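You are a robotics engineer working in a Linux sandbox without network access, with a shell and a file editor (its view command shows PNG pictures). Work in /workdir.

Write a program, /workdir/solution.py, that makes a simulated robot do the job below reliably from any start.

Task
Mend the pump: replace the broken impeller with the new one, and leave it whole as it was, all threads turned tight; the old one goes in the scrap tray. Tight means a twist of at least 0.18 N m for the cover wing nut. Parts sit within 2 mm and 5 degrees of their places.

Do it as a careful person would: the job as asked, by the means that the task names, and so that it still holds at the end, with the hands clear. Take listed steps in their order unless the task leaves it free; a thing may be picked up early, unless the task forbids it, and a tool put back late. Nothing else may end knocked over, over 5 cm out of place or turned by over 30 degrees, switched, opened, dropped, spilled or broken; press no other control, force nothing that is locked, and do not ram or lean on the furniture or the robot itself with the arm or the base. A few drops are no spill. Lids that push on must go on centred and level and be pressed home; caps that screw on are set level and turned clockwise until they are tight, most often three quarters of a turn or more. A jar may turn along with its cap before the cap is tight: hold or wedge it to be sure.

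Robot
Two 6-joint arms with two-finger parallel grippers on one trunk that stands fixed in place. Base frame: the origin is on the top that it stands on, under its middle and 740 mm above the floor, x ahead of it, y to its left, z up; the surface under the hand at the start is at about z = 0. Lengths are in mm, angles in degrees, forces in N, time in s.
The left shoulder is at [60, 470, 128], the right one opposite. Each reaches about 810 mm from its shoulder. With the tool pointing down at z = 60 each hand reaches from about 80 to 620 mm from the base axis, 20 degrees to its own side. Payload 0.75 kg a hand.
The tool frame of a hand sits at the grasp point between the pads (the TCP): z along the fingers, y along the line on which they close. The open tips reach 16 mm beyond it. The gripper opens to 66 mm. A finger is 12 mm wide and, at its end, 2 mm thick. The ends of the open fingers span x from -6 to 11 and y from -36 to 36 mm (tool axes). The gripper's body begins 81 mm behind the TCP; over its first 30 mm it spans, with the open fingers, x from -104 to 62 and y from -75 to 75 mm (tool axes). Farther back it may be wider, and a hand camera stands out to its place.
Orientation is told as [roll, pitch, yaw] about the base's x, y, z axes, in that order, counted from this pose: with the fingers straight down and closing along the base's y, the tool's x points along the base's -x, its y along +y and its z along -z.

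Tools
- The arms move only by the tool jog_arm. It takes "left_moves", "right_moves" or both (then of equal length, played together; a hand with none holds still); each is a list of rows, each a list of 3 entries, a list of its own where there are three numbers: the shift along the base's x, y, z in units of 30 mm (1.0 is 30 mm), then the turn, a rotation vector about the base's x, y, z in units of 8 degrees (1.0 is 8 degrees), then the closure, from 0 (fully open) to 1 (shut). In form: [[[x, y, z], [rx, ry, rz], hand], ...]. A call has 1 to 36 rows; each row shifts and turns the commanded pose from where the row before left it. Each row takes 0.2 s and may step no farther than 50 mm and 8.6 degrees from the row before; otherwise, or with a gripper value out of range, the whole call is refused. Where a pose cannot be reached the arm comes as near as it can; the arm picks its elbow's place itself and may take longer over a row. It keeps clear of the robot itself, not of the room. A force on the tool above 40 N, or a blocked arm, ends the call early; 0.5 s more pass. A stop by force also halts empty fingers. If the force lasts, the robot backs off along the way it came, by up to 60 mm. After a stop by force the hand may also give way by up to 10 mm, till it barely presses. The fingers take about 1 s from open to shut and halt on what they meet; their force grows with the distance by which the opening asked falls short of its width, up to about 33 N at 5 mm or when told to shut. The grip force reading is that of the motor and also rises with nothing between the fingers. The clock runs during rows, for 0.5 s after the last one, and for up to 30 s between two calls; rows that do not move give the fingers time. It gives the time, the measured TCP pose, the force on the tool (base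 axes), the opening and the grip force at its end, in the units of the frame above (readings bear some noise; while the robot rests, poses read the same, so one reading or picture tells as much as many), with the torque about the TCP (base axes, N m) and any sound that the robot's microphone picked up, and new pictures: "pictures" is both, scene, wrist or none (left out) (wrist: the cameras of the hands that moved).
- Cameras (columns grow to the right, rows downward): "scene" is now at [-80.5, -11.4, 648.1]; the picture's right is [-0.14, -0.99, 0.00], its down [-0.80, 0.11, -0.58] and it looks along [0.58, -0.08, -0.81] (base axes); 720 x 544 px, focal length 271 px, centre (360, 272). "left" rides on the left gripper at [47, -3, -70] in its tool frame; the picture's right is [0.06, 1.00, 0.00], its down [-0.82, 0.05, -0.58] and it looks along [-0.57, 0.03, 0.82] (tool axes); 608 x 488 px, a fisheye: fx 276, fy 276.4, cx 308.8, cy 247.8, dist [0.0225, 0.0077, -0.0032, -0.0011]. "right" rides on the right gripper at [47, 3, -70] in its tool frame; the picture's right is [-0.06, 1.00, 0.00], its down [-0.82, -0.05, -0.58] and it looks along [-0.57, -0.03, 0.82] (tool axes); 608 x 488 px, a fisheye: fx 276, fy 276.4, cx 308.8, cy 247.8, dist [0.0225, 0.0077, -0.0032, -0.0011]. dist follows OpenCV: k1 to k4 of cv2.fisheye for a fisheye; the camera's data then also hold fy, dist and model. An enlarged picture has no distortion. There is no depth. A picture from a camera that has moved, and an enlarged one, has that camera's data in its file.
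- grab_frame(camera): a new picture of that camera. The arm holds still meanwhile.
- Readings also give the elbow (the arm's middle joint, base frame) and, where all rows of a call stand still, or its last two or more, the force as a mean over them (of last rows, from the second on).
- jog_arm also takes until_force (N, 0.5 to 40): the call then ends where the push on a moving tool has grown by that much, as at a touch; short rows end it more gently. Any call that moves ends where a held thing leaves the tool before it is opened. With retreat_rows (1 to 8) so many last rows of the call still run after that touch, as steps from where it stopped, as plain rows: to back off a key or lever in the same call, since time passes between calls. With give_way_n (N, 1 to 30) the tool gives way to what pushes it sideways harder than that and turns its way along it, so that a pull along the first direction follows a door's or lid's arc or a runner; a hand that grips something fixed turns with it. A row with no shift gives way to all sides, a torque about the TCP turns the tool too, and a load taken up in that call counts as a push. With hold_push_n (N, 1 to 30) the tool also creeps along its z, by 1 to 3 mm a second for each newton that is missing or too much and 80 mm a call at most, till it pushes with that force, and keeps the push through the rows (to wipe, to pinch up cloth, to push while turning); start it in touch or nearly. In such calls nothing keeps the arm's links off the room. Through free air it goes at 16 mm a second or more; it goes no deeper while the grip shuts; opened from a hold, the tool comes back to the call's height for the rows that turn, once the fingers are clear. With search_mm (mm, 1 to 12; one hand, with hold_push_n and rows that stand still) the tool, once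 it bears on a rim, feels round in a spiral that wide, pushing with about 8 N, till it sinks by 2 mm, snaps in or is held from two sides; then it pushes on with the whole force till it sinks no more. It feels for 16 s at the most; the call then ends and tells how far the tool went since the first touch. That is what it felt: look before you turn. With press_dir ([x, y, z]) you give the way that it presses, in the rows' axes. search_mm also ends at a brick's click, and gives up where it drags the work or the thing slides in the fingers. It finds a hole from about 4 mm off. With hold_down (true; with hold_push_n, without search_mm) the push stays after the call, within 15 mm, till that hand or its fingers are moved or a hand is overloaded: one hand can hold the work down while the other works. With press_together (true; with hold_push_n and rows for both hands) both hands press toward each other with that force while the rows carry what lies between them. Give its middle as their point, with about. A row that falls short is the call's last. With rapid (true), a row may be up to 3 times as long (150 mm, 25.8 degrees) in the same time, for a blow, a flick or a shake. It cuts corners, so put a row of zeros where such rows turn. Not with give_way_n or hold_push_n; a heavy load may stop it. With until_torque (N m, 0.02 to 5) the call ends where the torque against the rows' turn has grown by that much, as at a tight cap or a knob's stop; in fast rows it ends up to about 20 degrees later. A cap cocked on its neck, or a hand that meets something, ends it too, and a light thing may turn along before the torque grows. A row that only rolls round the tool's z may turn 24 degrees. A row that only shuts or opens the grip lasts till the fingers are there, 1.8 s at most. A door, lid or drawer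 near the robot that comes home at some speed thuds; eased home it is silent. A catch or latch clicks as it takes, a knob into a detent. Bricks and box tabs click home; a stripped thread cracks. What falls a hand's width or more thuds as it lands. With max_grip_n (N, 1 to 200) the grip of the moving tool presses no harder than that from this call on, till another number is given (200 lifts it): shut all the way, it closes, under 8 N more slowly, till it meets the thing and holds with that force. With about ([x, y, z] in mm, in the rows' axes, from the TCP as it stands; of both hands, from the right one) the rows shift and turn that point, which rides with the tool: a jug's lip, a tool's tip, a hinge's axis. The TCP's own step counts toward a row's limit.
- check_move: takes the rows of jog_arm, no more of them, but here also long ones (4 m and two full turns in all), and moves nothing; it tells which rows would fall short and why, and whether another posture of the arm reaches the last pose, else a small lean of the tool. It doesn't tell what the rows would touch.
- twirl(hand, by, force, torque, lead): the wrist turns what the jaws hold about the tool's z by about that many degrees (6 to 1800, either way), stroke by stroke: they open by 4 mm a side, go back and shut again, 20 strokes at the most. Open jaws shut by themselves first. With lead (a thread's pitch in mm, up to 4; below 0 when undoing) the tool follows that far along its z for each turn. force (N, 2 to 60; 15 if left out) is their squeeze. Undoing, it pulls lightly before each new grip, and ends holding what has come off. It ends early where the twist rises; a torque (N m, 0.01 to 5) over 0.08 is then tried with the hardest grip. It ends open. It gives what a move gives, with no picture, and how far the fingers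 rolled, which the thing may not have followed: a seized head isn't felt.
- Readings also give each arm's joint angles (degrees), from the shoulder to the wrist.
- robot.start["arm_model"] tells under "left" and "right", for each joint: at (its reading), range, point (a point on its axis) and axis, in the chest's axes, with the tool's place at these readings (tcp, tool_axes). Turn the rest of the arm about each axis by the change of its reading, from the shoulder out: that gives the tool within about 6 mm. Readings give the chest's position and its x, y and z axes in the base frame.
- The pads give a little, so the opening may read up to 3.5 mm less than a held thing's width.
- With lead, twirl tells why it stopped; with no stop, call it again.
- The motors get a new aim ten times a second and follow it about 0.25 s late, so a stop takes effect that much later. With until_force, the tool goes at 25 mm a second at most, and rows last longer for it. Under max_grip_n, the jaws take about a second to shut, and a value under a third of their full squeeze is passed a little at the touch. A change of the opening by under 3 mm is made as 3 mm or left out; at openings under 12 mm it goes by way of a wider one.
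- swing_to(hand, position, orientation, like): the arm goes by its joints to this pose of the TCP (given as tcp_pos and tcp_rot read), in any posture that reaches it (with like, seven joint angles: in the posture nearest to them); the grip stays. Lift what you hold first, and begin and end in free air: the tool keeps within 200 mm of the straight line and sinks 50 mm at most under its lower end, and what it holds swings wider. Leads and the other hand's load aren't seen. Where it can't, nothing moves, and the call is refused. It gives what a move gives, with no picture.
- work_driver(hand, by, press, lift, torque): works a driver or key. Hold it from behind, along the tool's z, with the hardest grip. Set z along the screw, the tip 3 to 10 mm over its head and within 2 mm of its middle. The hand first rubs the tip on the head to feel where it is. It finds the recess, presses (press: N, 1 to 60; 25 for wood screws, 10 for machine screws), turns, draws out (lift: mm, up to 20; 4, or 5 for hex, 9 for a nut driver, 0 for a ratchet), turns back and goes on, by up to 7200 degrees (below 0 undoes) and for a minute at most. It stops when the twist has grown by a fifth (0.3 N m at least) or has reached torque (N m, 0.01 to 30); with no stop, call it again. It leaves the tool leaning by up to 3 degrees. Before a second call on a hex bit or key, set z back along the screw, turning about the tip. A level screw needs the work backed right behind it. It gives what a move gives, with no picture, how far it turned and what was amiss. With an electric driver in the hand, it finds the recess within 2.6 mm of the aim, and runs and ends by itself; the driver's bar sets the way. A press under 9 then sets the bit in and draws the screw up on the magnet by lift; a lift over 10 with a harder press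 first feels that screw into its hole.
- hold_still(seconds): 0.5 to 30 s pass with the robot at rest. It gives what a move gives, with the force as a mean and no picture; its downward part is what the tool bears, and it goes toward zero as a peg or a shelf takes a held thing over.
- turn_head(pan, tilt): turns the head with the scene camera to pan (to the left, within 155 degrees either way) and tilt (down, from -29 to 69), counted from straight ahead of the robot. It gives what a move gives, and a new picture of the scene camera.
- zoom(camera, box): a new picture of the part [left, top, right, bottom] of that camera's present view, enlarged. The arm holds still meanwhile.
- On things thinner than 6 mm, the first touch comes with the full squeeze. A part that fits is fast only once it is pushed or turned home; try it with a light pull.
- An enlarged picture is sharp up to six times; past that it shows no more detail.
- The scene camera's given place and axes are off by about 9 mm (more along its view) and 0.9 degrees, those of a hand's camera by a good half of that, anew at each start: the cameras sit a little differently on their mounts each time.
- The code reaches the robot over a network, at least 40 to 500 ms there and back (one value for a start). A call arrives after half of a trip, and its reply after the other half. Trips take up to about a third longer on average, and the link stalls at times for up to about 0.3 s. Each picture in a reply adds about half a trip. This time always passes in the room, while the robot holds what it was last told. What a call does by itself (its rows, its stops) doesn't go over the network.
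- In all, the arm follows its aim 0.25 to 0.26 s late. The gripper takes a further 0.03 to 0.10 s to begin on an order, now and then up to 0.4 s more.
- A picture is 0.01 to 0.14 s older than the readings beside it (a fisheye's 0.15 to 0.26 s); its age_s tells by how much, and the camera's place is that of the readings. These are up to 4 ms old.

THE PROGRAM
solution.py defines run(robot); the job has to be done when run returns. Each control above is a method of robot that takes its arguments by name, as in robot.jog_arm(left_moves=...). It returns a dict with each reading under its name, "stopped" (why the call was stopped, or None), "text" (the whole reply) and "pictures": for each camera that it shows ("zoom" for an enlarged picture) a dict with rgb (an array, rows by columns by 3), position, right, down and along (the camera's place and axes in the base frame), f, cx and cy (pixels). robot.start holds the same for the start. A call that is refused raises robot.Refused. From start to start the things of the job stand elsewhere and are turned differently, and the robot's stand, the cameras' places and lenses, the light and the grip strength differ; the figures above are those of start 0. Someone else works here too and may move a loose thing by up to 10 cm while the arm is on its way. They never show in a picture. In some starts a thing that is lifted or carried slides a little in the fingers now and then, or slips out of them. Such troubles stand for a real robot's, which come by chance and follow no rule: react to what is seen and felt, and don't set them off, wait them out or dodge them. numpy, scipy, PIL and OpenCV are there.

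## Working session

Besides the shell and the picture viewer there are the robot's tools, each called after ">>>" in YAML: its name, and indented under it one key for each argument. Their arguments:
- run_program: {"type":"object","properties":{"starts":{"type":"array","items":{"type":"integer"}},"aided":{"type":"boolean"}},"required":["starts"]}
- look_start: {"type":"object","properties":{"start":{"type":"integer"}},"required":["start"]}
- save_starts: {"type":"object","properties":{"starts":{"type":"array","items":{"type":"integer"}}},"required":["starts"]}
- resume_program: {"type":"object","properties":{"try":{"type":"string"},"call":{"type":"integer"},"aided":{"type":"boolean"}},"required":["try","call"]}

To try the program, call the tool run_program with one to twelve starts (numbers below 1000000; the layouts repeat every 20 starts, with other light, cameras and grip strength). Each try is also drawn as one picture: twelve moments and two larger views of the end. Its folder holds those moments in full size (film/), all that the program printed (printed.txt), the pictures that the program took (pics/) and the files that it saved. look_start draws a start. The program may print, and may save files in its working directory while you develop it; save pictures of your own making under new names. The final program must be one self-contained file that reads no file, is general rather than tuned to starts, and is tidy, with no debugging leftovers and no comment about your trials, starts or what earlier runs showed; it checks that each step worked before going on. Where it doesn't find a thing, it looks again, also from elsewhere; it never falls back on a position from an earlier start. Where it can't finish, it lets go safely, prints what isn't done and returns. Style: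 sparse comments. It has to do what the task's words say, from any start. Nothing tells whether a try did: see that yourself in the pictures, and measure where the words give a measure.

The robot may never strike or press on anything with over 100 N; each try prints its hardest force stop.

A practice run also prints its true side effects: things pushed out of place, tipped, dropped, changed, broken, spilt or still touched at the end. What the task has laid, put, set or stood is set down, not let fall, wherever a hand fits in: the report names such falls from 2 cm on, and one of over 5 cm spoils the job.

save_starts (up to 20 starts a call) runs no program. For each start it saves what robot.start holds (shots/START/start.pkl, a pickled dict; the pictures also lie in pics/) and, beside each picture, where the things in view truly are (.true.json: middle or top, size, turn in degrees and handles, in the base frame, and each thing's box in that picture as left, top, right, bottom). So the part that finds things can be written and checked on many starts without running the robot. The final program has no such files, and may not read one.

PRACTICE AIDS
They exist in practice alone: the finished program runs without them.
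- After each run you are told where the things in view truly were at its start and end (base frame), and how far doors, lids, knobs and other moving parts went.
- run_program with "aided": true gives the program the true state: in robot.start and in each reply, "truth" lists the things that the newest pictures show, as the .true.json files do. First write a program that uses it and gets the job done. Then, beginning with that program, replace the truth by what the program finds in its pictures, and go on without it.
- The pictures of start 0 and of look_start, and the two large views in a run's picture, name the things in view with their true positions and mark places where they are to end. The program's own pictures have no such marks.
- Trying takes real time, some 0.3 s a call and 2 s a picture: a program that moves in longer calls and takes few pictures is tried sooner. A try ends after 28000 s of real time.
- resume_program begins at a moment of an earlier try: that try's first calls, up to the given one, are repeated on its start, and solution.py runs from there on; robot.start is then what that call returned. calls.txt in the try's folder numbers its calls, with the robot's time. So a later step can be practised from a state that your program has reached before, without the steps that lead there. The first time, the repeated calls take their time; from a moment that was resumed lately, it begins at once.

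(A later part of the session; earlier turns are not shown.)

```bash
cd /workdir && cat src/g_job.py
```

```text
from f_find import *

BEARING, TIGHT = 0.13, 0.34
FEELERS = ((0, 0), (0, 0), (0, 1), (0, -1), (1, 0), (-1, 0), (0, 0), (2, 0), (-2, 0))


class Job(Bench):
    def steps(self):
        outer = self.nuts + [self.cover, self.screen, self.cap]
        return ([('find the pump, the new impeller and the scrap tray', self.get_ready, None)]
                + [('take off the ' + part.name, self.take_off, part) for part in outer]
                + [('put the broken impeller in the scrap tray', self.scrap, self.old)]
                + [('fit the ' + part.name, self.mount, part) for part in [self.new] + outer[::-1]])

    def get_ready(self, _):
        for hand in self.hands:
            hand.park()
        for thing in (self.pump, self.tray, self.new):
            self.need(thing)
        for hand in sorted(self.hands, key=lambda hand: -hand.distance(self.pump.T)):
            if not hand.calibrated:
                self.other(hand).park()
                hand.calibrate(self.pump.items(), self.pump.T, hand.circle(apply(self.pump.T, [0, 0, 110])))
            if not hand.calibrated:
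                self.pump.lost = True
                raise Failed('the %s camera does not make out the pump' % hand.side)
        self.pump.known = True

    def hover(self, hand, part, goal):
        self.other(hand).park()
        hand.opening = part.opening
        hand.travel(above(goal, max(part.height - part.tip + 14, 168 - goal[2] if goal[2] > 70 else 30)))

    def hover_at_seat(self, hand, part, yaw=None):
        self.hover(hand, part, hand.spec_on(part, self.seat(part), yaw))

    def grip(self, hand, part, T, goal):
        over = above(goal, part.height - part.tip + (12 if part is self.old else 5))
        hand.move(over)
        hand.settle(over, within=(1.5, 3, 1.5, 3))
        hand.glide(goal)
        if hand.spec()[2] > goal[2] + 3.5:
            note('short', hand.spec() - goal, hand.force)
            raise Failed('the fingers do not get down to the ' + part.name)
        hand.settle(goal, within=(0.7, 1.1, 1, 2), tries=5)
        hand.ease()
        hand.jaws(0)
        note('grip', part.name, hand.width, hand.spec() - goal, hand.trims)
        if abs(hand.width - part.width) > 3:
            raise Failed('the fingers missed the ' + part.name)
        hand.part, hand.grasp, part.fell = part, inv(hand.tool()) @ T, False

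    def release(self, hand):
        part, hand.part = hand.part, None
        hand.ease()
        T, here = hand.tool() @ hand.grasp, hand.spec()
        hand.jaws(part.opening)
        hand.move(above(here, max(part.height - part.tip + 14, 164 - here[2] if T[2, 3] > 50 else 30)))
        return T

    def take_off(self, part):
        if part.local is not None:
            able = self.able_hands(part, self.seat(part))
            self.detach(next((hand for hand in able if self.free_spot(part, [hand]) is not None), able[0]), part)
        for hand in self.hands:
            if hand.part is part:
                self.put_aside(hand)
        self.need(part)

    def detach(self, hand, part):
        {Nut: self.unscrew, Cap: self.pull_cap}.get(type(part), self.lift_out)(hand, part)

    def lift_out(self, hand, part):
        self.hover_at_seat(hand, part)
        T = self.sight_pump(hand) @ part.local
        self.grip(hand, part, T, hand.spec_on(part, T))
        if hand.rise(part.entry + 4) > 8:
            raise Failed('the %s sticks' % part.name)
        part.local = None

    def pick(self, hand, part):
        for _ in range(3):
            try:
                self.hover(hand, part, self.stance(hand, part, hand.bearing(part.T[:3, 3])))
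            except Stopped as stop:
                raise self.miss(part) from stop
            T = self.sight_part(hand, part, part.T, 24)
            if T is None:
                raise self.miss(part)
            part.T, part.vouched = levelled(T, part.tip), True
            goal = self.stance(hand, part, hand.spec()[5])
            if norm(goal[:2] - hand.spec()[:2]) < 9 and norm(goal[3:5] - hand.spec()[3:5]) < 6:
                break
        self.grip(hand, part, part.T, goal)
        hand.rise(15)

    def lay(self, hand, p):
        part = hand.part
        self.other(hand).park()
        hand.travel(above(hand.spec_for(pose(p), hand.grasp, 1), 45))
        self.sight_held(hand)
        goal = hand.spec_for(pose(p), hand.grasp, 1)
        goal[2] += max(p[2] + 1 - apply(tool_pose(goal), gripper_points(part.width))[:, 2].min(), 0)
        hand.move(above(goal, 8))
        hand.settle(above(goal, 8), within=(3, 1.5, 1.2, 5))
        hand.glide(above(goal, -2))
        note('lay', part.name, hand.spec() - goal)
        if hand.spec()[2] > goal[2] + 5.5:
            self.bad_spots.append(p)
            raise Failed('something lies under the ' + part.name)
        part.T = upright(np.r_[self.release(hand)[:2, 3], p[2]], heading(tool_pose(goal) @ hand.grasp))
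        T = self.sight_part(hand, part, part.T, 10)
        part.T, part.lost = part.T if T is None else levelled(T), T is None

    def put_aside(self, hand, *taker):
        """Sets the held part down on a free place, within reach of the hand that is to take it over."""
        self.other(hand).park()
        p = self.free_spot(hand.part, [hand, *taker])
        if p is None:
            hand.park()
            p = self.free_spot(hand.part, [hand, *taker])
        if p is None:
            raise Failed('there is no free place for the ' + hand.part.name)
        self.lay(hand, p)

    def fetch(self, hand, part):
        """Gets the part squarely into this hand, by way of the other one and the table if need be."""
        other = self.other(hand)
        for _ in range(4):
            if other.part is part:
                self.put_aside(other, hand)
            elif hand.part is part:
                if self.sight_held(hand) and hand.holds_squarely():
                    return
                self.put_aside(hand)
            self.pick(other if hand.distance(self.need(part)) > 565 else hand, part)
        raise Failed('the %s does not come squarely into the fingers' % part.name)

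    def scrap(self, part):
        hand = min(self.hands, key=lambda hand: hand.distance(self.need(self.tray)))
        if part.local is not None:
            self.lift_out(self.hand_for(part, self.tray.T), part)
        if not self.in_tray(part):
            self.fetch(hand, part)
            self.other(hand).park()
            hand.travel(above(hand.spec_for(self.tray.T, hand.grasp, 1), 130))
            self.sight_tray(hand)
            self.lay(hand, apply(self.tray.T, [0, 0, 4]))
        if not self.in_tray(part):
            raise Failed('the broken impeller is not in the scrap tray')

    def in_tray(self, part):
        if any(hand.part is part for hand in self.hands):
            return False
        return np.abs(apply(inv(self.tray.T), self.need(part)[:3, 3])[:2]).max() < 42

    def brace(self, hand):
        """Lays the shut fingers across the housing's rim, clear of the studs, and presses the pump down."""
        centre, out, best = self.pump.T[:3, 3], rz(hand.bearing(self.pump.T[:3, 3])), -np.inf
        for side in np.arange(-32, 33, 4.0):
            p = centre + out @ [-np.sqrt(41 ** 2 - side ** 2), side, 105]
            studs = (apply(self.pump.T, [[60, 0, 0], [-60, 0, 0]]) - p) @ out
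            room = min(abs(across) if along < 10 else 99 for along, across, _ in studs)
            merit = min(room, 22) - abs(side) / 200 - np.abs(apply(inv(self.pump.T), p)[:2] / (80, 60)).max()
            if merit > best:
                best, spot = merit, p
        contact = (11.5, 0, 4)
        far, near, down = (hand.flat_joints(spot + d, contact) for d in (out @ [-60, 0, 70], [0, 0, 18], [0, 0, -2]))
        hand.jaws(0)
        hand.venture(far)
        hand.venture(near)
        if norm(apply(hand.tool(), contact) - spot - [0, 0, 18]) > 7:
            raise Failed('the holding hand does not get over the rim')
        hand.venture(down)
        for force in (8, 15, 20, 24):
            hand.bear(-force, tip=contact)
            note('brace', force, apply(hand.tool(), contact) - spot, hand.force)
            if norm(hand.force) > 25:
                break
        if abs(apply(hand.tool(), contact)[2] - spot[2]) > 6:
            raise Failed('the holding hand is not on the rim')

    def pull_cap(self, hand, cap):
        holder = self.other(hand)
        yaw = holder.bearing(self.pump.T[:3, 3])
        yaw = hand.bearing(self.pump.T[:3, 3]) + np.clip(wrap(yaw - hand.bearing(self.pump.T[:3, 3])), -155, 155)
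        self.hover_at_seat(hand, cap, yaw)
        self.sight_pump(hand)
        self.brace(holder)
        T = self.sight_pump(hand) @ cap.local
        self.grip(hand, cap, T, hand.spec_on(cap, T, yaw))
        start = hand.spec()
        for force in range(9, 38, 4):
            hand.bear(force)
            note('pull', force, hand.spec() - start, hand.force, hand.width, holder.force, holder.tool()[2, 3])
            if hand.spec()[2] > start[2] + 9:
                hand.move(above(start, 58))
                break
        if hand.spec()[2] < start[2] + 45 or hand.width < cap.width - 5:
            raise Failed('the red cap has not come off')
        cap.local = None
        holder.park()

    def stroke_yaw(self, hand, T, sense):
        """Where the tool has to stand for a long stroke with the wings between the fingers."""
        start = hand.bearing(T[:3, 3]) - 70 * sense
        return start + wrap(heading(T) - start, 180)

    def sight_nut(self, hand, nut, T):
        """Finds a nut on its stud; the pump is taken to have moved along with it."""
        seen = self.sight_part(hand, nut, T, 6, (1.5, 1.5, 1, 0.3, 0.3, 10))
        if seen is None:
            raise Failed('the wing nut is not to be seen on its stud')
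        seen = levelled(seen, 5)
        self.pump.T = pose((seen[:3, 3] - apply(self.pump.T, nut.seat[:3, 3])) * [1, 1, 0]) @ self.pump.T
        self.note_nut(nut, seen)
        return seen

    def regrip(self, hand, nut, T, sense):
        hand.jaws(nut.opening)
        hand.roll(self.stroke_yaw(hand, T, sense) - hand.spec()[5])
        T, yaw = self.sight_nut(hand, nut, T), hand.spec()[5]
        yaw += wrap(heading(T) - yaw, 180)
        yaw += 180 * sense * (abs(yaw - hand.bearing(T[:3, 3])) > 165)
        hand.settle(hand.spec_on(nut, nut.off_the_cover(T), yaw), within=(0.8, 1.1, 1.3, 2.5), tries=6)
        hand.ease()
        hand.jaws(0)
        return T

    def wind(self, hand, yaw, step, force=0.0):
        """Turns the tool to this yaw in steps, unless it is pulled aside; tells whether the twist has risen."""
        start = hand.spec()
        for _ in range(int(abs(yaw - start[5]) / step) + 1):
            hand.bear(force, np.clip(yaw - hand.spec()[5], -step, step))
            if abs(hand.moment[2]) > BEARING:
                return True
            if norm(hand.spec()[:2] - start[:2]) > 4:
                note('pulled aside', hand.spec() - start)
                break
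        return False

    def stroke(self, hand, nut, T, sense, step):
        """Turns the nut until the wrist stands a quarter turn past its middle, or the twist rises."""
        start = hand.spec()
        bears = self.wind(hand, hand.bearing(start) + 90 * sense, step)
        turned = hand.spec()[5] - start[5]
        nut.undone += turned / 360
        note('stroke', round(turned), hand.width, (hand.spec() - start)[:5], hand.moment[2], hand.trims, 'z', T[2, 3] - 110)
        T = T @ upright((0, 0, turned / 360), wrap(hand.spec()[5] - heading(T), 180))
        self.note_nut(nut, T)
        return T, bears

    def comes_free(self, hand):
        """Pulls more lightly than would tip the pump, and on for as long as the tool follows."""
        start = hand.spec()
        while hand.spec()[2] < start[2] + 10:
            share = hand.bear(6.5)
            note('tug', share, hand.spec() - start, hand.force)
            if share < 0.3 or hand.force[2] < -11:
                if hand.spec()[2] > start[2] + 1.5:
                    hand.bear(-2)
                hand.ease()
                return False
        return True

    def reach_nut(self, hand, nut, sense):
        self.hover_at_seat(hand, nut, self.stroke_yaw(hand, self.seat(nut), sense))
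        T = self.sight_nut(hand, nut, self.sight_pump(hand) @ nut.local)
        self.grip(hand, nut, T, hand.spec_on(nut, nut.off_the_cover(T), self.stroke_yaw(hand, T, sense)))
        hand.part = None
        return T

    def note_nut(self, nut, T):
        nut.local = upright((nut.seat[0, 3], 0, T[2, 3]), heading(T) - heading(self.pump.T))

    def unscrew(self, hand, nut):
        T = self.reach_nut(hand, nut, 1)
        for _ in range(20):
            T, _ = self.stroke(hand, nut, T, 1, 25 if nut.undone < 0.1 else 65)
            if max(nut.undone, T[2, 3] - nut.level) > nut.thread - 0.7 and self.comes_free(hand):
                hand.part, hand.grasp, nut.local = nut, nut.grasp, None
                return
            T = self.regrip(hand, nut, T, 1)
        raise Failed('the wing nut does not come off')

    def line_up(self, hand, part, spec):
        """Sights the held part and its seat from a little beside the spec."""
        self.other(hand).park()
        hand.travel(spec + np.r_[rz(spec[5])[:2, 0] * min(8 + 0.7 * part.radius, 32), 0, 0, 0, 0])
        if not (self.sight_held(hand) and hand.holds_squarely()):
            self.put_aside(hand)
            raise Failed('the %s lay askew in the fingers' % part.name)
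        seat = self.sight_pump(hand) @ part.seat
        return self.sight_stud(hand, seat) if isinstance(part, Nut) else seat

    def approaches(self, hand, part, yaw=None):
        """Brings the held part down onto its guide, each time a little elsewhere; yields the tool's spec at the seat."""
        period = 1 if isinstance(part, Nut) else part.period
        clear = max(part.entry, 118 - part.level) + 10
        for _ in FEELERS:
            seat = self.line_up(hand, part, above(hand.spec_for(self.seat(part), hand.grasp, period, yaw), clear + 6))
            goal = hand.spec_for(seat, hand.grasp, period, yaw)
            goal[:2] += 1.1 * rz(goal[5])[:2, :2] @ FEELERS[part.approaches % len(FEELERS)]
            part.approaches += 1
            over = hand.spec(hand.hinged(hand.solve(above(goal, part.entry - 0.5)), 3.7))
            hand.move(above(goal, clear))
            hand.glide(above(over, 1))
            miss = hand.settle(over, hand.grasp[:3, 3], (0.35, 1.3, 0.7, 0.45 if part is self.cover else 2), 20)
            hand.shift(hand.hinged(hand.q, goal[2] + part.entry - part.bite - hand.spec()[2]))
            note('approach', part.name, part.approaches, round(miss, 2), hand.trims, gap(hand.tool() @ hand.grasp, tool_pose(goal) @ hand.grasp), hand.force)
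            yield goal
            if hand.rise(goal[2] + clear - hand.spec()[2]) > 10:
                raise Failed('the %s sticks' % part.name)
        self.put_aside(hand)
        raise Failed('the %s does not go on' % part.name)

    def sight_stud(self, hand, seat):
        T = seat @ up(-Nut.level)
        view = hand.past_load(hand.peer(apply(T, [0, 0, 116]), 15))
        cover = [(self.cover.shape, self.pump.T @ self.cover.local)]
        found = max((fit([view], [(self.pump.stud, pose())], pose((x, y, 0)) @ T, [1, 1] + [0.01] * 4, (0.8, 0.5, 0.4), cover)
                     for x, y in itertools.product((0, -0.8, 0.8, -1.6, 1.6), repeat=2)), key=quality)
        keep('stud', view, T=found.T, quality=found.quality)
        note('stud', round(found.quality, 2), gap(found.T, T))
        return (found.T if found.quality > GOOD else T) @ up(Nut.level)

    def mount(self, part):
        if part.local is not None:
            hand = self.hand_for(part, self.seat(part))
            if isinstance(part, Nut):
                return self.tighten(hand, part, self.reach_nut(hand, part, -1))
            self.hover_at_seat(hand, part)
            if self.sits(hand, part):
                return None
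            self.detach(hand, part)
        holding = [hand for hand in self.hands if hand.part is part]
        hand = self.hand_for(part, holding[0].tool() if holding else self.need(part))
        self.fetch(hand, part)
        return {Nut: self.screw_on, Cap: self.press_cap}.get(type(part), self.slide_on)(hand, part)

    def push(self, hand, height, forces):
        """Presses harder and harder until the tool has come down to this height."""
        for force in forces:
            if hand.spec()[2] < height:
                break
            hand.bear(-force)
            note('push', force, round(hand.spec()[2] - height, 2), hand.force, hand.width, hand.spec())
        return hand.spec()[2] < height

    def slide_on(self, hand, part):
        for goal in self.approaches(hand, part):
            if self.push(hand, goal[2] + part.entry - 2.8, (3, 6)):
                hand.glide(above(goal, -0.5))
                note('down', hand.spec() - goal, hand.force)
                if self.push(hand, goal[2] + 1.5, (5, 9, 13)):
                    break
        self.confirm(hand, part)

    def press_cap(self, hand, cap):
        for goal in self.approaches(hand, cap):
            if self.push(hand, goal[2] + 4.5, (4, 8)) and self.snap_home(hand):
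                break
        self.confirm(hand, cap)

    def snap_home(self, hand):
        self.link.heard = ''
        for force in range(10, 35, 4):
            hand.bear(-force)
            note('press', force, hand.spec(), hand.force, hand.width)
            if 'snap' in self.link.heard or 'click' in self.link.heard:
                return True
            if norm(hand.force) > 32:
                break
        hand.ease()
        return not self.comes_free(hand)

    def confirm(self, hand, part):
        part.local = part.seat @ spun(heading(inv(self.pump.T) @ self.release(hand)))
        if not self.sits(hand, part):
            raise Failed('the %s does not sit in its place' % part.name)

    def note_on_pump(self, hand, part, T):
        part.local, part.lost = inv(self.pump.T) @ T, False
        part.local = inv(self.sight_pump(hand, part)) @ T

    def sits(self, hand, part):
        T = self.sight_part(hand, part, self.pump.T @ part.local, 12, (3, 3, 2, 1.5, 1.5, 5))
        if T is None:
            self.sight_pump(hand)
            raise Failed('the %s is not to be seen in its place' % part.name)
        self.note_on_pump(hand, part, T)
        note('seated', part.name, gap(part.local, part.seat), wrap(heading(part.local), part.period))
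        off, turned = gap(part.local, part.seat), part is not self.new and abs(wrap(heading(part.local), part.period)) > 4.5
        if norm(off[:2]) > 2.4 or off[2] > 1.8 or lean(part.local) > 3 or turned:
            return False
        part.local = part.seat @ spun(heading(part.local))
        return True

    def screw_on(self, hand, nut):
        middle = hand.bearing(self.seat(nut)[:3, 3])
        for goal in self.approaches(hand, nut, middle + 160):
            hand.bear(-3.5)
            note('rests', hand.spec() - goal)
            cocked = self.wind(hand, middle - 160, 55, -3.5)
            note('started', cocked, hand.spec() - goal, hand.force, hand.moment)
            if cocked:
                hand.roll(middle + 160 - hand.spec()[5])
            if not self.comes_free(hand):
                break
        hand.part, T = None, hand.tool() @ hand.grasp
        nut.undone = nut.thread + (hand.spec()[5] - middle - 160) / 360
        self.note_nut(nut, T)
        self.tighten(hand, nut, self.regrip(hand, nut, levelled(T, 5), -1))

    def tighten(self, hand, nut, T):
        for _ in range(20):
            T, bears = self.stroke(hand, nut, T, -1, 18 if nut.undone < 0.8 else 65)
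            if bears and self.pull_tight(hand):
                break
            T = self.regrip(hand, nut, T, -1)
        else:
            raise Failed('the wing nut does not get tight')
        note('tight', nut.undone)
        hand.roll(3)
        hand.jaws(nut.opening)
        hand.move(above(hand.spec(), 35))
        if nut.undone > 0.8:
            self.unscrew(hand, nut)
            raise Failed('the wing nut jams before it is down on the cover')

    def pull_tight(self, hand):
        """Turns on in small steps while the twist shows that the nut bears on the cover."""
        twists = [hand.moment[2]]
        while abs(hand.q[5]) < 160 and len(twists) < 20 and (len(twists) < 3 or max(twists[-2:]) > BEARING):
            hand.roll(-6)
            twists.append(hand.moment[2])
            if min(twists[-2:]) > TIGHT - 0.05 and twists[-1] > TIGHT:
                note('twists', np.array(twists), hand.width)
                return True
        note('twists short', np.array(twists), hand.width)
        hand.ease()
        return False

    def look_on_pump(self, part):
        """A part that slipped out may be back on its guide; a fair match will do once the table has been searched."""
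        hand, least = self.hand_for(part, self.seat(part)), GOOD if part.missing else 0.72
        self.hover(hand, part, above(hand.spec_on(part, self.seat(part)), part.entry))
        for height in (0, part.entry):
            T = self.sight_part(hand, part, self.seat(part) @ up(height), 0.3 * part.radius, (3, 3, 4, 4, 4, 8), least)
            if T is not None:
                self.note_on_pump(hand, part, T)
                break

    def check_load(self, hand):
        """Finds out whether the held part has slipped out, or has become fast on the pump."""
        part, T = hand.part, hand.tool() @ hand.grasp
        off = gap(T, self.pump.T @ part.seat)
        hand.jaws(0)
        if hand.width < part.width - 5:
            part.T, part.lost, hand.part = on_table(T), True, None
            part.fell, part.missing = norm(part.T[:3, 3] - self.pump.T[:3, 3]) < 130, False
        elif norm(off[:2]) < 12 and off[2] < part.entry + 2 and not self.comes_free(hand):
            part.local, hand.part = inv(self.pump.T) @ T, None

    def recover(self):
        """After a mishap: notes what has been dropped, lets go of what is fixed, and comes clear."""
        for hand in sorted(self.hands, key=lambda hand: bool(hand.way_back)):
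            if hand.part and hand.part.local is None:
                self.check_load(hand)
            else:
                hand.part = None
            if hand.way_back:
                hand.park()
            elif hand.spec()[2] < 170:
                hand.ease()
                if not hand.part and hand.opening == 0:
                    hand.jaws(hand.width + 14)
                hand.rise(175 - hand.spec()[2])
        for part in self.parts:
            if part.lost and part.fell:
                self.look_on_pump(part)

    def persist(self, step, part, tries=5):
        for attempt in range(tries):
            try:
                if attempt:
                    self.recover()
                step(part)
                return True
            except (Failed, self.link.robot.Refused) as why:
                print('Trouble:', why)
                note('TROUBLE', why)
        return False

    def finish(self, _):
        for hand in self.hands:
            if hand.part:
                self.put_aside(hand)
            hand.park()


def run(robot):
    job = Job(robot)
    steps = job.steps()
    while steps and job.persist(*steps[0][1:]):
        del steps[0]
    if steps:
        job.persist(lambda _: job.recover(), None, 2)
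        print('Not done: ' + '; '.join(text for text, _, _ in steps))
    job.persist(job.finish, None, 3)
```

```bash
cd /workdir && cat src/x_dev.py src/y_run.py; cat tmp/ed.py; cat tmp/c1.py; cat tmp/sm.py; cat tmp/t7.py; ls runs | tail -5
```

```text
import pickle, os, time
np.set_printoptions(suppress=True, linewidth=200, precision=2)
DEV = dict(n=0, t=0.0, views=[], truth=None)


def note(*a):
    with open('log.txt', 'a') as f:
        print('[%d %.0f]' % (DEV['n'], DEV['t']), *a, file=f)


class Spy:
    def __init__(self, robot, start=None):
        self._robot, self.start = robot, start or robot.start

    def __getstate__(self):
        return {'start': self.start}

    def __getattr__(self, name):
        if name.startswith('_'):
        thing = getattr(self._robot, name)
        if name == 'Refused':
            return thing

        def call(**k):
            DEV['n'] += 1
            r = thing(**k)
            DEV['t'] = r.get('t', DEV['t'])
            DEV['last'] = r
            if r.get('truth'):
                DEV['truth'] = r['truth']
            if r.get('stopped'):
                note('STOPPED', name, r['stopped'])
            for line in r.get('text', '').split('\n'):
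                if line and 'stops so far' not in line and 'joints allow' not in line and 'of its own' not in line and not line.startswith(('t:', 'left_', 'right_', 'chest', 'head', 'taken', 'stopped')):
                    note('TEXT', line[:200], r.get('heard'))
            return r
        return call


def keep(tag, view, **extra):
    os.makedirs('views', exist_ok=True)
    d = dict(view.__dict__)
    d.pop('image'), d.pop('_maps')
    d['blinds'] = [(s.__dict__, T) for s, T in d['blinds']]
    d['rgb'] = cv2.imencode('.jpg', d['rgb'], [cv2.IMWRITE_JPEG_QUALITY, 96])[1]
    pickle.dump((d, extra, DEV['truth']), open('views/%04d_%s.pkl' % (DEV['n'], tag), 'wb'))
    return view


class _P(pickle.Pickler):
    def persistent_id(self, o):
        if isinstance(o, type) and globals().get(o.__name__) is o and o.__module__ == Spy.__module__:
            return o.__name__


class _U(pickle.Unpickler):
    def persistent_load(self, name):
        return globals()[name]


def checkpoint(tag, state):
    _P(open('ck_%s.pkl' % tag, 'wb'), 2).dump((DEV['n'], state))
    note('CHECKPOINT', tag)


def restore(path):
    DEV['n'], state = _U(open(path, 'rb')).load()
    return state


def run(robot):
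    t0 = time.time()
    if RESUME:
        job, k = restore(RESUME); job.link.robot._robot = robot
        for h in job.hands: h.read(robot.start)
    else:
        job, k = Job(Spy(robot)), 0
    steps = job.steps(); bad = None
    for k in range(k, min(len(steps), UNTIL)):
        note('STEP', k, steps[k][0], 'wall %.0f' % (time.time() - t0))
        if not job.persist(*steps[k][1:], tries=TRIES):
            bad = steps[k][0]; break
        checkpoint('%02d' % (k + 1), (job, k + 1))
    if bad: print('Not done:', bad)
    if FINISH:
        if bad: job.persist(lambda _: job.recover(), None, 2)
        job.persist(job.finish, None, 3)
    note('END wall %.0f' % (time.time() - t0))
import re
class F:
    def __init__(s,name): s.p='/workdir/src/'+name+'.py'; s.t=open(s.p).read()
    def sub(s,a,b,n=1):
        assert s.t.count(a)>=1,('missing',a); assert n==0 or s.t.count(a)==n,('count',a,s.t.count(a)); s.t=s.t.replace(a,b); return s
    def span(s,name):
        a=s.t.index('    def %s('%name); m=re.search(r'\n+(    def |def |class )',s.t[a+5:]); return a,(a+5+m.start() if m else len(s.t.rstrip('\n')))
    def rep(s,name,new):
        a,b=s.span(name); new=new.strip('\n')
        s.t=s.t[:a]+new+s.t[b:] if new else s.t[:a].rstrip('\n')+s.t[b:]; return s
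    def before(s,name,new):
        a,_=s.span(name); s.t=s.t[:a]+new.strip('\n')+'\n\n'+s.t[a:]; return s
    def save(s): open(s.p,'w').write(s.t)
import sys,time;sys.path.insert(0,'src');sys.path.insert(0,'.')
from dev import *
import solution as S
from solution import *
S.keep=lambda tag,view,**k:None;S.note=print
class R:
    def __init__(s,k): s.start=pickle.load(open('shots/%d/start.pkl'%k,'rb'))
def load(run,k,side):
    j=Job(R(k));h=j.hands[side=='right'];out=[]
    for p in sorted(glob.glob('runs/%s/pics/*_%s.png'%(run,side)))[1:9]:
        pic=loadpic(p);T=camera_pose(pic)@inv(h.given_mount);sp=tool_spec(T,h.bearing(T[:3,3]));q=h.solve(sp);out.append((q,pic))
    return j,h,out
if __name__=='__main__':
  for run,k,p,yaw in (('022_start5',5,None,-97),):
    v=views(run,'examine')[0];T=v.extra['T'];m=np.array([0,0,87.]);pump=upright(v.on_plane(v.project(apply(T,m)),87)-m,heading(T));print(pump[:3,3])
    for side in ('left','right'):
        j,h,shots=load(run,k,side);h.find_fingers([s[1] for s in shots]);items=j.pump.items();ims=[]
        for q,pic in shots:
            view=View(pic,h.tool(q)@h.mount,[(finger_solids(66),h.tool(q))]);res=[]
            for name,f in (('slide',lambda:slide(view,items,pump,76,5)),('sweep',lambda:sweep(view,items,[pump],48,5))):
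                t=time.time();st=f();t1=time.time()
                fs=[fit([view],items,T,[30,30,30,6,6,6],(6,4,3,2,1.2,.8,.5)) for T in st];b=max(fs,key=lambda f:f.quality)
                b2=fit([view],items,b.T,[30,30,30,6,6,6],(6,4,3,2,1.2,.8,.5))
                res.append('%s %s -> %.2f %s %.1f %.1f'%(name,np.round([f.quality for f in fs],2),b2.quality,gap(b2.T@up(100),pump@up(100)).round(),t1-t,time.time()-t1))
            print(side,*res);ims.append(draw(view,carried(items,b2.T)))
        sheet(ims,'tmp/a_%s.jpg'%side,4,450)
import re,glob,sys,collections
num=lambda s:[float(x) for x in re.findall(r'-?\d+\.?\d*(?:e-?\d+)?',s)]
for f in sorted(glob.glob('runs/%s*/log.txt'%sys.argv[1])):
    L=[l.split('] ',1)[1].strip() for l in open(f) if l.startswith('[') and '] ' in l]
    g=lambda p:[l for l in L if l.startswith(p)]
    q=lambda p:min([num(l)[0] for l in g(p) if num(l)[0]>.3] or [9])
    print(f.split('/')[1][4:],'q pump %.2f part %.2f held %.2f stud %.2f'%(q('pump'),q('part'),q('held'),q('stud')),
      'app',len(g('approach')),'seatz',[round(num(l)[2],1) for l in g('seated')],'tight',[round(num(l)[0],2) for l in g('tight')],
      'tw',[num(l)[-2] for l in g('twists [')],'pull',[int(num(l)[0]) for l in g('pull')][-1:],'press',[int(num(l)[0]) for l in g('press')][-1:],
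      'snd',''.join(l.split()[2][0] for l in g('TEXT heard')),'ex',len(g('examine')),'T',len(g('TROUBLE')))
from c1 import *
import re
num=lambda s:[float(x) for x in re.findall(r'-?\d+\.?\d*(?:e-?\d+)?',s)]
for pat in sys.argv[1:]:
    D=[];W=[];M=[]
    for r in sorted(glob.glob('runs/%s_*'%pat)):
        for l in open(r+'/log.txt'):
            if '] stroke' in l: n=num(l.split('stroke')[1]);D.append(np.hypot(n[2],n[3]));W.append(n[1])
        Ts=[pickle.load(open(f,'rb'))[1] for f in sorted(glob.glob(r+'/views/*_pump.pkl'))];Ts=[e['T'] for e in Ts if e['quality']>.55]
        M.append('%.0f/%.0f'%(norm((Ts[-1]-Ts[0])[:2,3]),wrap(heading(Ts[-1])-heading(Ts[0]),180)))
    D=np.array(D);W=np.array(W);print(pat,len(D),'drift pct',np.percentile(D,[50,90,97,99,100]),'>3.5',(D>3.5).sum(),'width off',(np.abs(W-14.3)>1).sum(),'\n  pump',' '.join(M))
046_start110
046_start116
046_start157
046_start90
046_start96
```

```bash
cd /workdir && cat src/dev.py | head -94; ls tmp/*.py | tr '\n' ' '; ls -lt tmp/*.py | head -8; cat tmp/xk.py
```

```text
import json,glob,pickle,numpy as np,cv2,os
def loadpic(path):
    d=json.load(open(path[:-4]+'.json'))
    for k in ('position','right','down','along','dist'):
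        if k in d: d[k]=np.array(d[k],float)
    d['rgb']=cv2.imread(path)[:,:,::-1].copy()
    return d
def sheet(ims,out,cols=3,size=None):
    if size: ims=[cv2.resize(i,(int(i.shape[1]*size/max(i.shape[:2])),int(i.shape[0]*size/max(i.shape[:2]))),interpolation=cv2.INTER_AREA) for i in ims]
    h=max(i.shape[0] for i in ims); w=max(i.shape[1] for i in ims)
    I=[cv2.copyMakeBorder(i,0,h-i.shape[0],0,w-i.shape[1],0) for i in ims]
    while len(I)%cols: I.append(I[0]*0)
    cv2.imwrite(out,np.vstack([np.hstack(I[k:k+cols]) for k in range(0,len(I),cols)]))
def refine(builder,G,keys,views,Ts,masks,iters=3,Rs=(3,2),R=2.5,verbose=True):
    import vis0 as V
    from scipy.spatial.transform import Rotation as Rot
    G=dict(G)
    for it in range(iters):
        m=builder(G);ms=[builder({**G,k:G[k]+1e-4}) for k in keys];H=np.eye(len(keys))*1e-1;b=np.zeros(len(keys));gs=[]
        for j,(v,mask) in enumerate(zip(views,masks)):
            T,info=V.fit(v,m,Ts[j],Rs,mask);Ts[j]=T;gs.append(info['good']);eye=V.inv(T)[:3,3]
            PA=m.edges(eye)[0];from scipy.spatial import cKDTree
            idx=cKDTree(PA).query(info['P'])[1];P,tg,n,w,r=[info[k] for k in ('P','tg','n','w','r')]
            res=lambda T,P:((v.proj(V.app(T,P))-tg)*n).sum(1)
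            def pts(mm):
                Q=mm.edges(eye)[0]
                return Q[idx] if len(Q)==len(PA) else P
            Jg=np.stack([(res(T,pts(mm))-r)/1e-4 for mm in ms],1)
            Jp=np.stack([(res(T@V.pose(e[:3]*1e-4,Rot.from_rotvec(e[3:]*1e-4).as_matrix()),P)-r)/1e-4 for e in np.eye(6)],1)
            W=w/(1+(r/.5)**2);A=np.linalg.inv(Jp.T@(Jp*W[:,None])+np.eye(6)*1e-3);B=Jg.T@(Jp*W[:,None])
            H+=Jg.T@(Jg*W[:,None])-B@A@B.T;b+=Jg.T@(W*r)-B@A@(Jp.T@(W*r))
        d=-np.linalg.solve(H,b)
        for k,x in zip(keys,d): G[k]+=x
        if verbose: print(np.round(np.mean(gs),3),{k:round(float(G[k]),2) for k in keys})
    return G
def plot(series,w=600,h=300,title=''):
    im=np.full((h,w,3),255,np.uint8);cols=[(0,0,0),(0,0,255),(0,160,0),(255,0,0),(200,0,200),(0,160,200),(200,160,0),(120,120,120)]
    S=[(np.arange(len(s)),np.asarray(s,float)) if not isinstance(s,tuple) else s for s in series]
    lo=min(s[1].min() for s in S);hi=max(s[1].max() for s in S)+1e-6;x0=min(s[0].min() for s in S);x1=max(s[0].max() for s in S)+1e-6
    Y=lambda y:h-10-(y-lo)/(hi-lo)*(h-30);st=10**np.floor(np.log10((hi-lo)/2.5));st*=2 if (hi-lo)/st>12 else 1
    for y in np.arange(np.ceil(lo/st)*st,hi,st):
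        cv2.line(im,(40,int(Y(y))),(w,int(Y(y))),(220,220,220));cv2.putText(im,'%g'%round(y,3),(0,int(Y(y))+4),0,.4,(0,0,0))
    for (x,y),c in zip(S,cols*3):
        P=np.c_[45+(x-x0)/(x1-x0)*(w-55),Y(y)].astype(np.int32);cv2.polylines(im,[P],False,c,1,cv2.LINE_AA)
        for p in P: cv2.circle(im,tuple(map(int,p)),2,c,-1)
    cv2.putText(im,title,(50,13),0,.5,(0,0,0));return im
def draw(v,items,k=1,others=(),crop=None,im=None,col=(0,255,0)):
    if im is None: im=cv2.resize(v.rgb[:,:,::-1],None,fx=k,fy=k,interpolation=cv2.INTER_CUBIC)
    px=v.outline(items,others)[1] if items else []
    for p in px: cv2.circle(im,tuple((((p+.5)*k-.5)*8).round().astype(int)),7,col,-1,cv2.LINE_AA,3)
    if crop and len(px):
        lo=np.maximum((px.min(0)*k-crop).astype(int),0);hi=(px.max(0)*k+crop).astype(int);im=im[lo[1]:hi[1],lo[0]:hi[0]]
    return im
def refine2(G,keys,obs,iters=4,reach=(1.5,1,.7,.5),prior=3.,show=True):
    """obs: dicts with views, build(G)->items, T, sigma, others"""
    import c_sight as S
    from scipy.spatial import cKDTree
    G=dict(G);G0=dict(G)
    for it in range(iters):
        rc=reach[min(it,len(reach)-1)];H=np.eye(len(keys))/prior**2;b=np.array([G[k]-G0[k] for k in keys])/prior**2;qs=[]
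        for o in obs:
            items=o['build'](G);alts=[o['build']({**G,k:G[k]+1e-4}) for k in keys];o.setdefault('T0',o['T'])
            f=S.fit(o['views'],items,o['T'],o['sigma'],(rc,rc),o.get('others',()),o['T0']);T=o['T']=f.T;qs.append(f.quality);o['q']=f.quality
            n=len(keys);HH=np.zeros((n+6,n+6));bb=np.zeros(n+6);HH[n:,n:]=np.diag(1/np.array(o['sigma'],float)**2)
            bb[n:]=HH[n:,n:]@S.gap(S.inv(o['T0'])@T,np.eye(4))
            for v in o['views']:
                P,uv,nn=v.outline(S.carried(items,T),o.get('others',()))
                if len(P)<6: continue
                span=max(2,rc*v.scale(P.mean(0)));d,w=v.match(uv,nn,span);tg=uv+d[:,None]*nn
                allp=lambda its:np.vstack([S.apply(L,s.edges(S.apply(S.inv(L),v.T[:3,3]))[0]) for s,L in S.carried(its,T)])
                A=allp(items);idx=cKDTree(A).query(P)[1];res=lambda Q:((v.project(Q)-tg)*nn).sum(1);r=res(P);J=[]
                for al in alts:
                    B=allp(al);J.append((res(B[idx])-r)/1e-4 if len(B)==len(A) else r*0)
                for e in np.eye(6): J.append((res(S.apply(T@S.nudge(e*1e-4)@S.inv(T),P))-r)/1e-4)
                J=np.array(J).T;W=16*w/(span**2+16*r**2);HH+=J.T@(J*W[:,None]);bb+=J.T@(W*r)
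            K=HH[:n,n:]@np.linalg.inv(HH[n:,n:]);H+=HH[:n,:n]-K@HH[n:,:n];b+=bb[:n]-K@bb[n:]
        for k,x in zip(keys,-np.linalg.solve(H,b)): G[k]+=x
    sd=np.sqrt(np.diag(np.linalg.inv(H)))
    if show: print(np.round(np.mean(qs),3),' '.join('%s=%.2f(%.2f)'%(k,G[k],s) for k,s in zip(keys,sd)))
    return G
def loadview(path):
    import c_sight as S
    d,extra,truth=pickle.load(open(path,'rb'));v=S.View.__new__(S.View);v.__dict__.update(d);v._maps={}
    if v.rgb.ndim<3: v.rgb=cv2.imdecode(v.rgb,1)
    v.image=cv2.GaussianBlur(np.sqrt(v.rgb.astype(np.float32)+8)*16,(0,0),.8);B=[]
    for sd,T in v.blinds:
        s=S.Shape(1);s.__dict__.update(sd);B.append((s,T))
    v.blinds=B;v.extra=extra;v.truth=truth;v.name=os.path.basename(path)[:-4];return v
def views(run,pat='*'):
    return [loadview(p) for p in sorted(glob.glob('/workdir/runs/%s*/views/*_%s.pkl'%(run,pat)))]
def label(im,t):
    im=np.ascontiguousarray(im);cv2.putText(im,t,(3,14),0,.5,(0,0,0),3);cv2.putText(im,t,(3,14),0,.5,(255,255,255),1);return im
def show(vs,out='tmp/a.jpg',cols=4,size=450,gamma=.8):
    sheet([label(cv2.resize((255*(v.rgb[:,:,::-1]/255.)**gamma).astype(np.uint8),None,fx=size/max(v.size),fy=size/max(v.size),interpolation=cv2.INTER_AREA),v.name) for v in vs],out,cols)
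tmp/an.py tmp/c1.py tmp/c2.py tmp/c3.py tmp/c4.py tmp/c5.py tmp/cfg.py tmp/e1.py tmp/e10.py tmp/e11.py tmp/e12.py tmp/e13.py tmp/e14.py tmp/e15.py tmp/e16.py tmp/e3.py tmp/e4.py tmp/e5.py tmp/e6.py tmp/e7.py tmp/e8.py tmp/e9.py tmp/e_fr.py tmp/e_roll.py tmp/e_sw.py tmp/ed.py tmp/f1.py tmp/f2.py tmp/fr.py tmp/fr2.py tmp/fr3.py tmp/g1.py tmp/g2.py tmp/h1.py tmp/h2.py tmp/k1.py tmp/k2.py tmp/k3.py tmp/k4.py tmp/k5.py tmp/k6.py tmp/k7.py tmp/k8.py tmp/k9.py tmp/lib1.py tmp/m.py tmp/n1.py tmp/n2.py tmp/p1.py tmp/sm.py tmp/sw.py tmp/sw2.py tmp/sw3.py tmp/sw4.py tmp/t1.py tmp/t2.py tmp/t3.py tmp/t4.py tmp/t5.py tmp/t6.py tmp/t7.py tmp/turns.py tmp/v.py tmp/v1.py tmp/v2.py tmp/v3.py tmp/v4.py tmp/v5.py tmp/xa.py tmp/xi.py tmp/xj.py tmp/xk.py -rw-r--r-- 1 agent agent  1012 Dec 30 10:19 tmp/k9.py
-rw-r--r-- 1 agent agent  1515 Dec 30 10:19 tmp/k8.py
-rw-r--r-- 1 agent agent   528 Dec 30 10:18 tmp/k1.py
-rw-r--r-- 1 agent agent    46 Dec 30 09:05 tmp/cfg.py
-rw-r--r-- 1 agent agent   322 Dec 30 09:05 tmp/e1.py
-rw-r--r-- 1 agent agent   572 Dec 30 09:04 tmp/xk.py
-rw-r--r-- 1 agent agent  1308 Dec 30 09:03 tmp/k7.py
-rw-r--r-- 1 agent agent  1278 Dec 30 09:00 tmp/k6.py
_bear = Arm.bear
INJ = {'cap': 0, 'nut': 0}
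def bear(self, force, turn=0.0, tip=(0, 0, 0)):
    r = _bear(self, force, turn, tip)
    if isinstance(self.part, Cap) and self.part.local is None and 'snap' in self.link.heard and not INJ['cap']:
        INJ['cap'] = 1; note('INJ stop cap'); self.aim = None; raise Stopped('injected')
    if isinstance(self.part, Nut) and self.part.local is None and force == -3.5 and turn:
        INJ['nut'] += 1
        if INJ['nut'] in (1, 7): note('INJ stop nut'); self.aim = None; raise Stopped('injected')
    return r
Arm.bear = bear
```

```bash
cd /workdir && cat tmp/k9.py; echo ------; cat tmp/k8.py; echo -----; cat tmp/k1.py
```

```text
from c1 import *
j=Job(R(0));rng=np.random.default_rng(1);out=[]
def state(r,n):
    k=0
    for l in open(r+'/log.txt'):
        if 'STEP' in l and int(l[1:].split()[0])<n: k=int(l.split('STEP')[1].split()[0])
    return k
fs=sorted(glob.glob('runs/046_*/views/*_pump.pkl'));rng.shuffle(fs)
for f in fs[:70]:
    r=f.split('/views')[0];n=int(f.split('/')[-1][:4]);k=state(r,n);v=loadview(f);T=v.extra['T']
    if k==9: continue
    for p in j.parts: p.local=None
    for p in {5:[j.cap,j.old],6:[j.old],7:[],8:[j.new],10:[j.screen,j.cap],4:[j.screen,j.cap]}.get(k,[j.cover]): p.local=p.seat
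    for d in (22,40):
        a=rng.uniform(0,6.28);S_=pose((d*np.cos(a),d*np.sin(a),0))@T@spun(rng.uniform(-15,15))
        g=scan(v,j.pump.items(),S_,[4,4,1,.3,.3,3],14,(0,-4,4,-8,8));e=gap(g.T@up(105),T@up(105))
        out.append((g.quality,norm(e[:3]),abs(e[5]),k,v.extra['quality']))
out=np.array(out);bad=out[(out[:,1]>1.5)|(out[:,2]>1.5)];print(len(bad),len(out));print(bad[np.argsort(-bad[:,0])][:14].round(2))
------
from c1 import *
import re
j=Job(R(0))
def state(r,n):
    k=0
    for l in open(r+'/log.txt'):
        if 'STEP' in l and int(l[1:].split()[0])<n: k=int(l.split('STEP')[1].split()[0])
    return k
rows=[]
for r in sorted(glob.glob('runs/04[56]_*')):
    for f in sorted(glob.glob(r+'/views/*_pump.pkl')):
        e=pickle.load(open(f,'rb'))[1]
        if not .5<e['quality']<.69: continue
        n=int(f.split('/')[-1][:4]);k=state(r,n);v=loadview(f)
        for p in j.parts: p.local=None
        on={5:[j.cap,j.old],6:[j.old],7:[],8:[j.new],9:[j.new,j.cap],10:[j.screen,j.cap],4:[j.screen,j.cap]}.get(k,[j.cover])
        for p in on: p.local=p.seat
        items=carried(j.pump.items(),e['T']);pts,pix,nor=v.outline(items)
        span=max(2,.5*v.scale(pts.mean(0)));off,w=v.match(pix,nor,span);hit=(abs(off)<.45*span)&(w>0)
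        c=v.sample(v.rgb,pix[:,None]+np.array([-2,0,2])[None,:,None]*nor[:,None]).astype(int)
        lo=c.min((1,2));hi=c.max((1,2))
        print(r[5:],n,k,'q %.2f own %.2f'%(e['quality'],hit.mean()),len(hit),' '.join('%d:%.2f'%(t,hit[lo<t].mean()) for t in (245,230,215)),'dark',' '.join('%d:%.2f'%(t,hit[hi>t].mean()) for t in (30,50)))
print()
for f in ('runs/046_start106/views/0467_part.pkl','runs/045_start105/views/0485_part.pkl'):
    v=loadview(f);T=v.extra['T']
    for turns in (wrap(j.new.turns(),60),np.arange(-30,30,7.),np.arange(-30,30,5.)):
        t=time.time();a=scan(v,j.new.items(),T,(3,3,2,1.5,1.5,5),12,turns);print(round(a.quality,2),gap(a.T,T),time.time()-t)
-----
from c1 import *
ims=[]
v=loadview('runs/046_start100/views/0008_examine.pkl');ims.append(draw(v,carried(Tray().items(),v.extra['T'])))
v=loadview('runs/046_start100/views/0456_tray.pkl');ims.append(draw(v,[(Tray.close_up,v.extra['T'])]))
j=Job(R(0))
for p in j.parts: p.local=None
v=loadview('runs/046_start110/views/0427_pump.pkl');ims.append(draw(v,carried(j.pump.items(),v.extra['T'])))
v=loadview('runs/046_start106/views/0467_part.pkl');ims.append(draw(v,carried(j.new.items(),v.extra['T'])))
sheet(ims,'tmp/a.jpg',2,800)
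```

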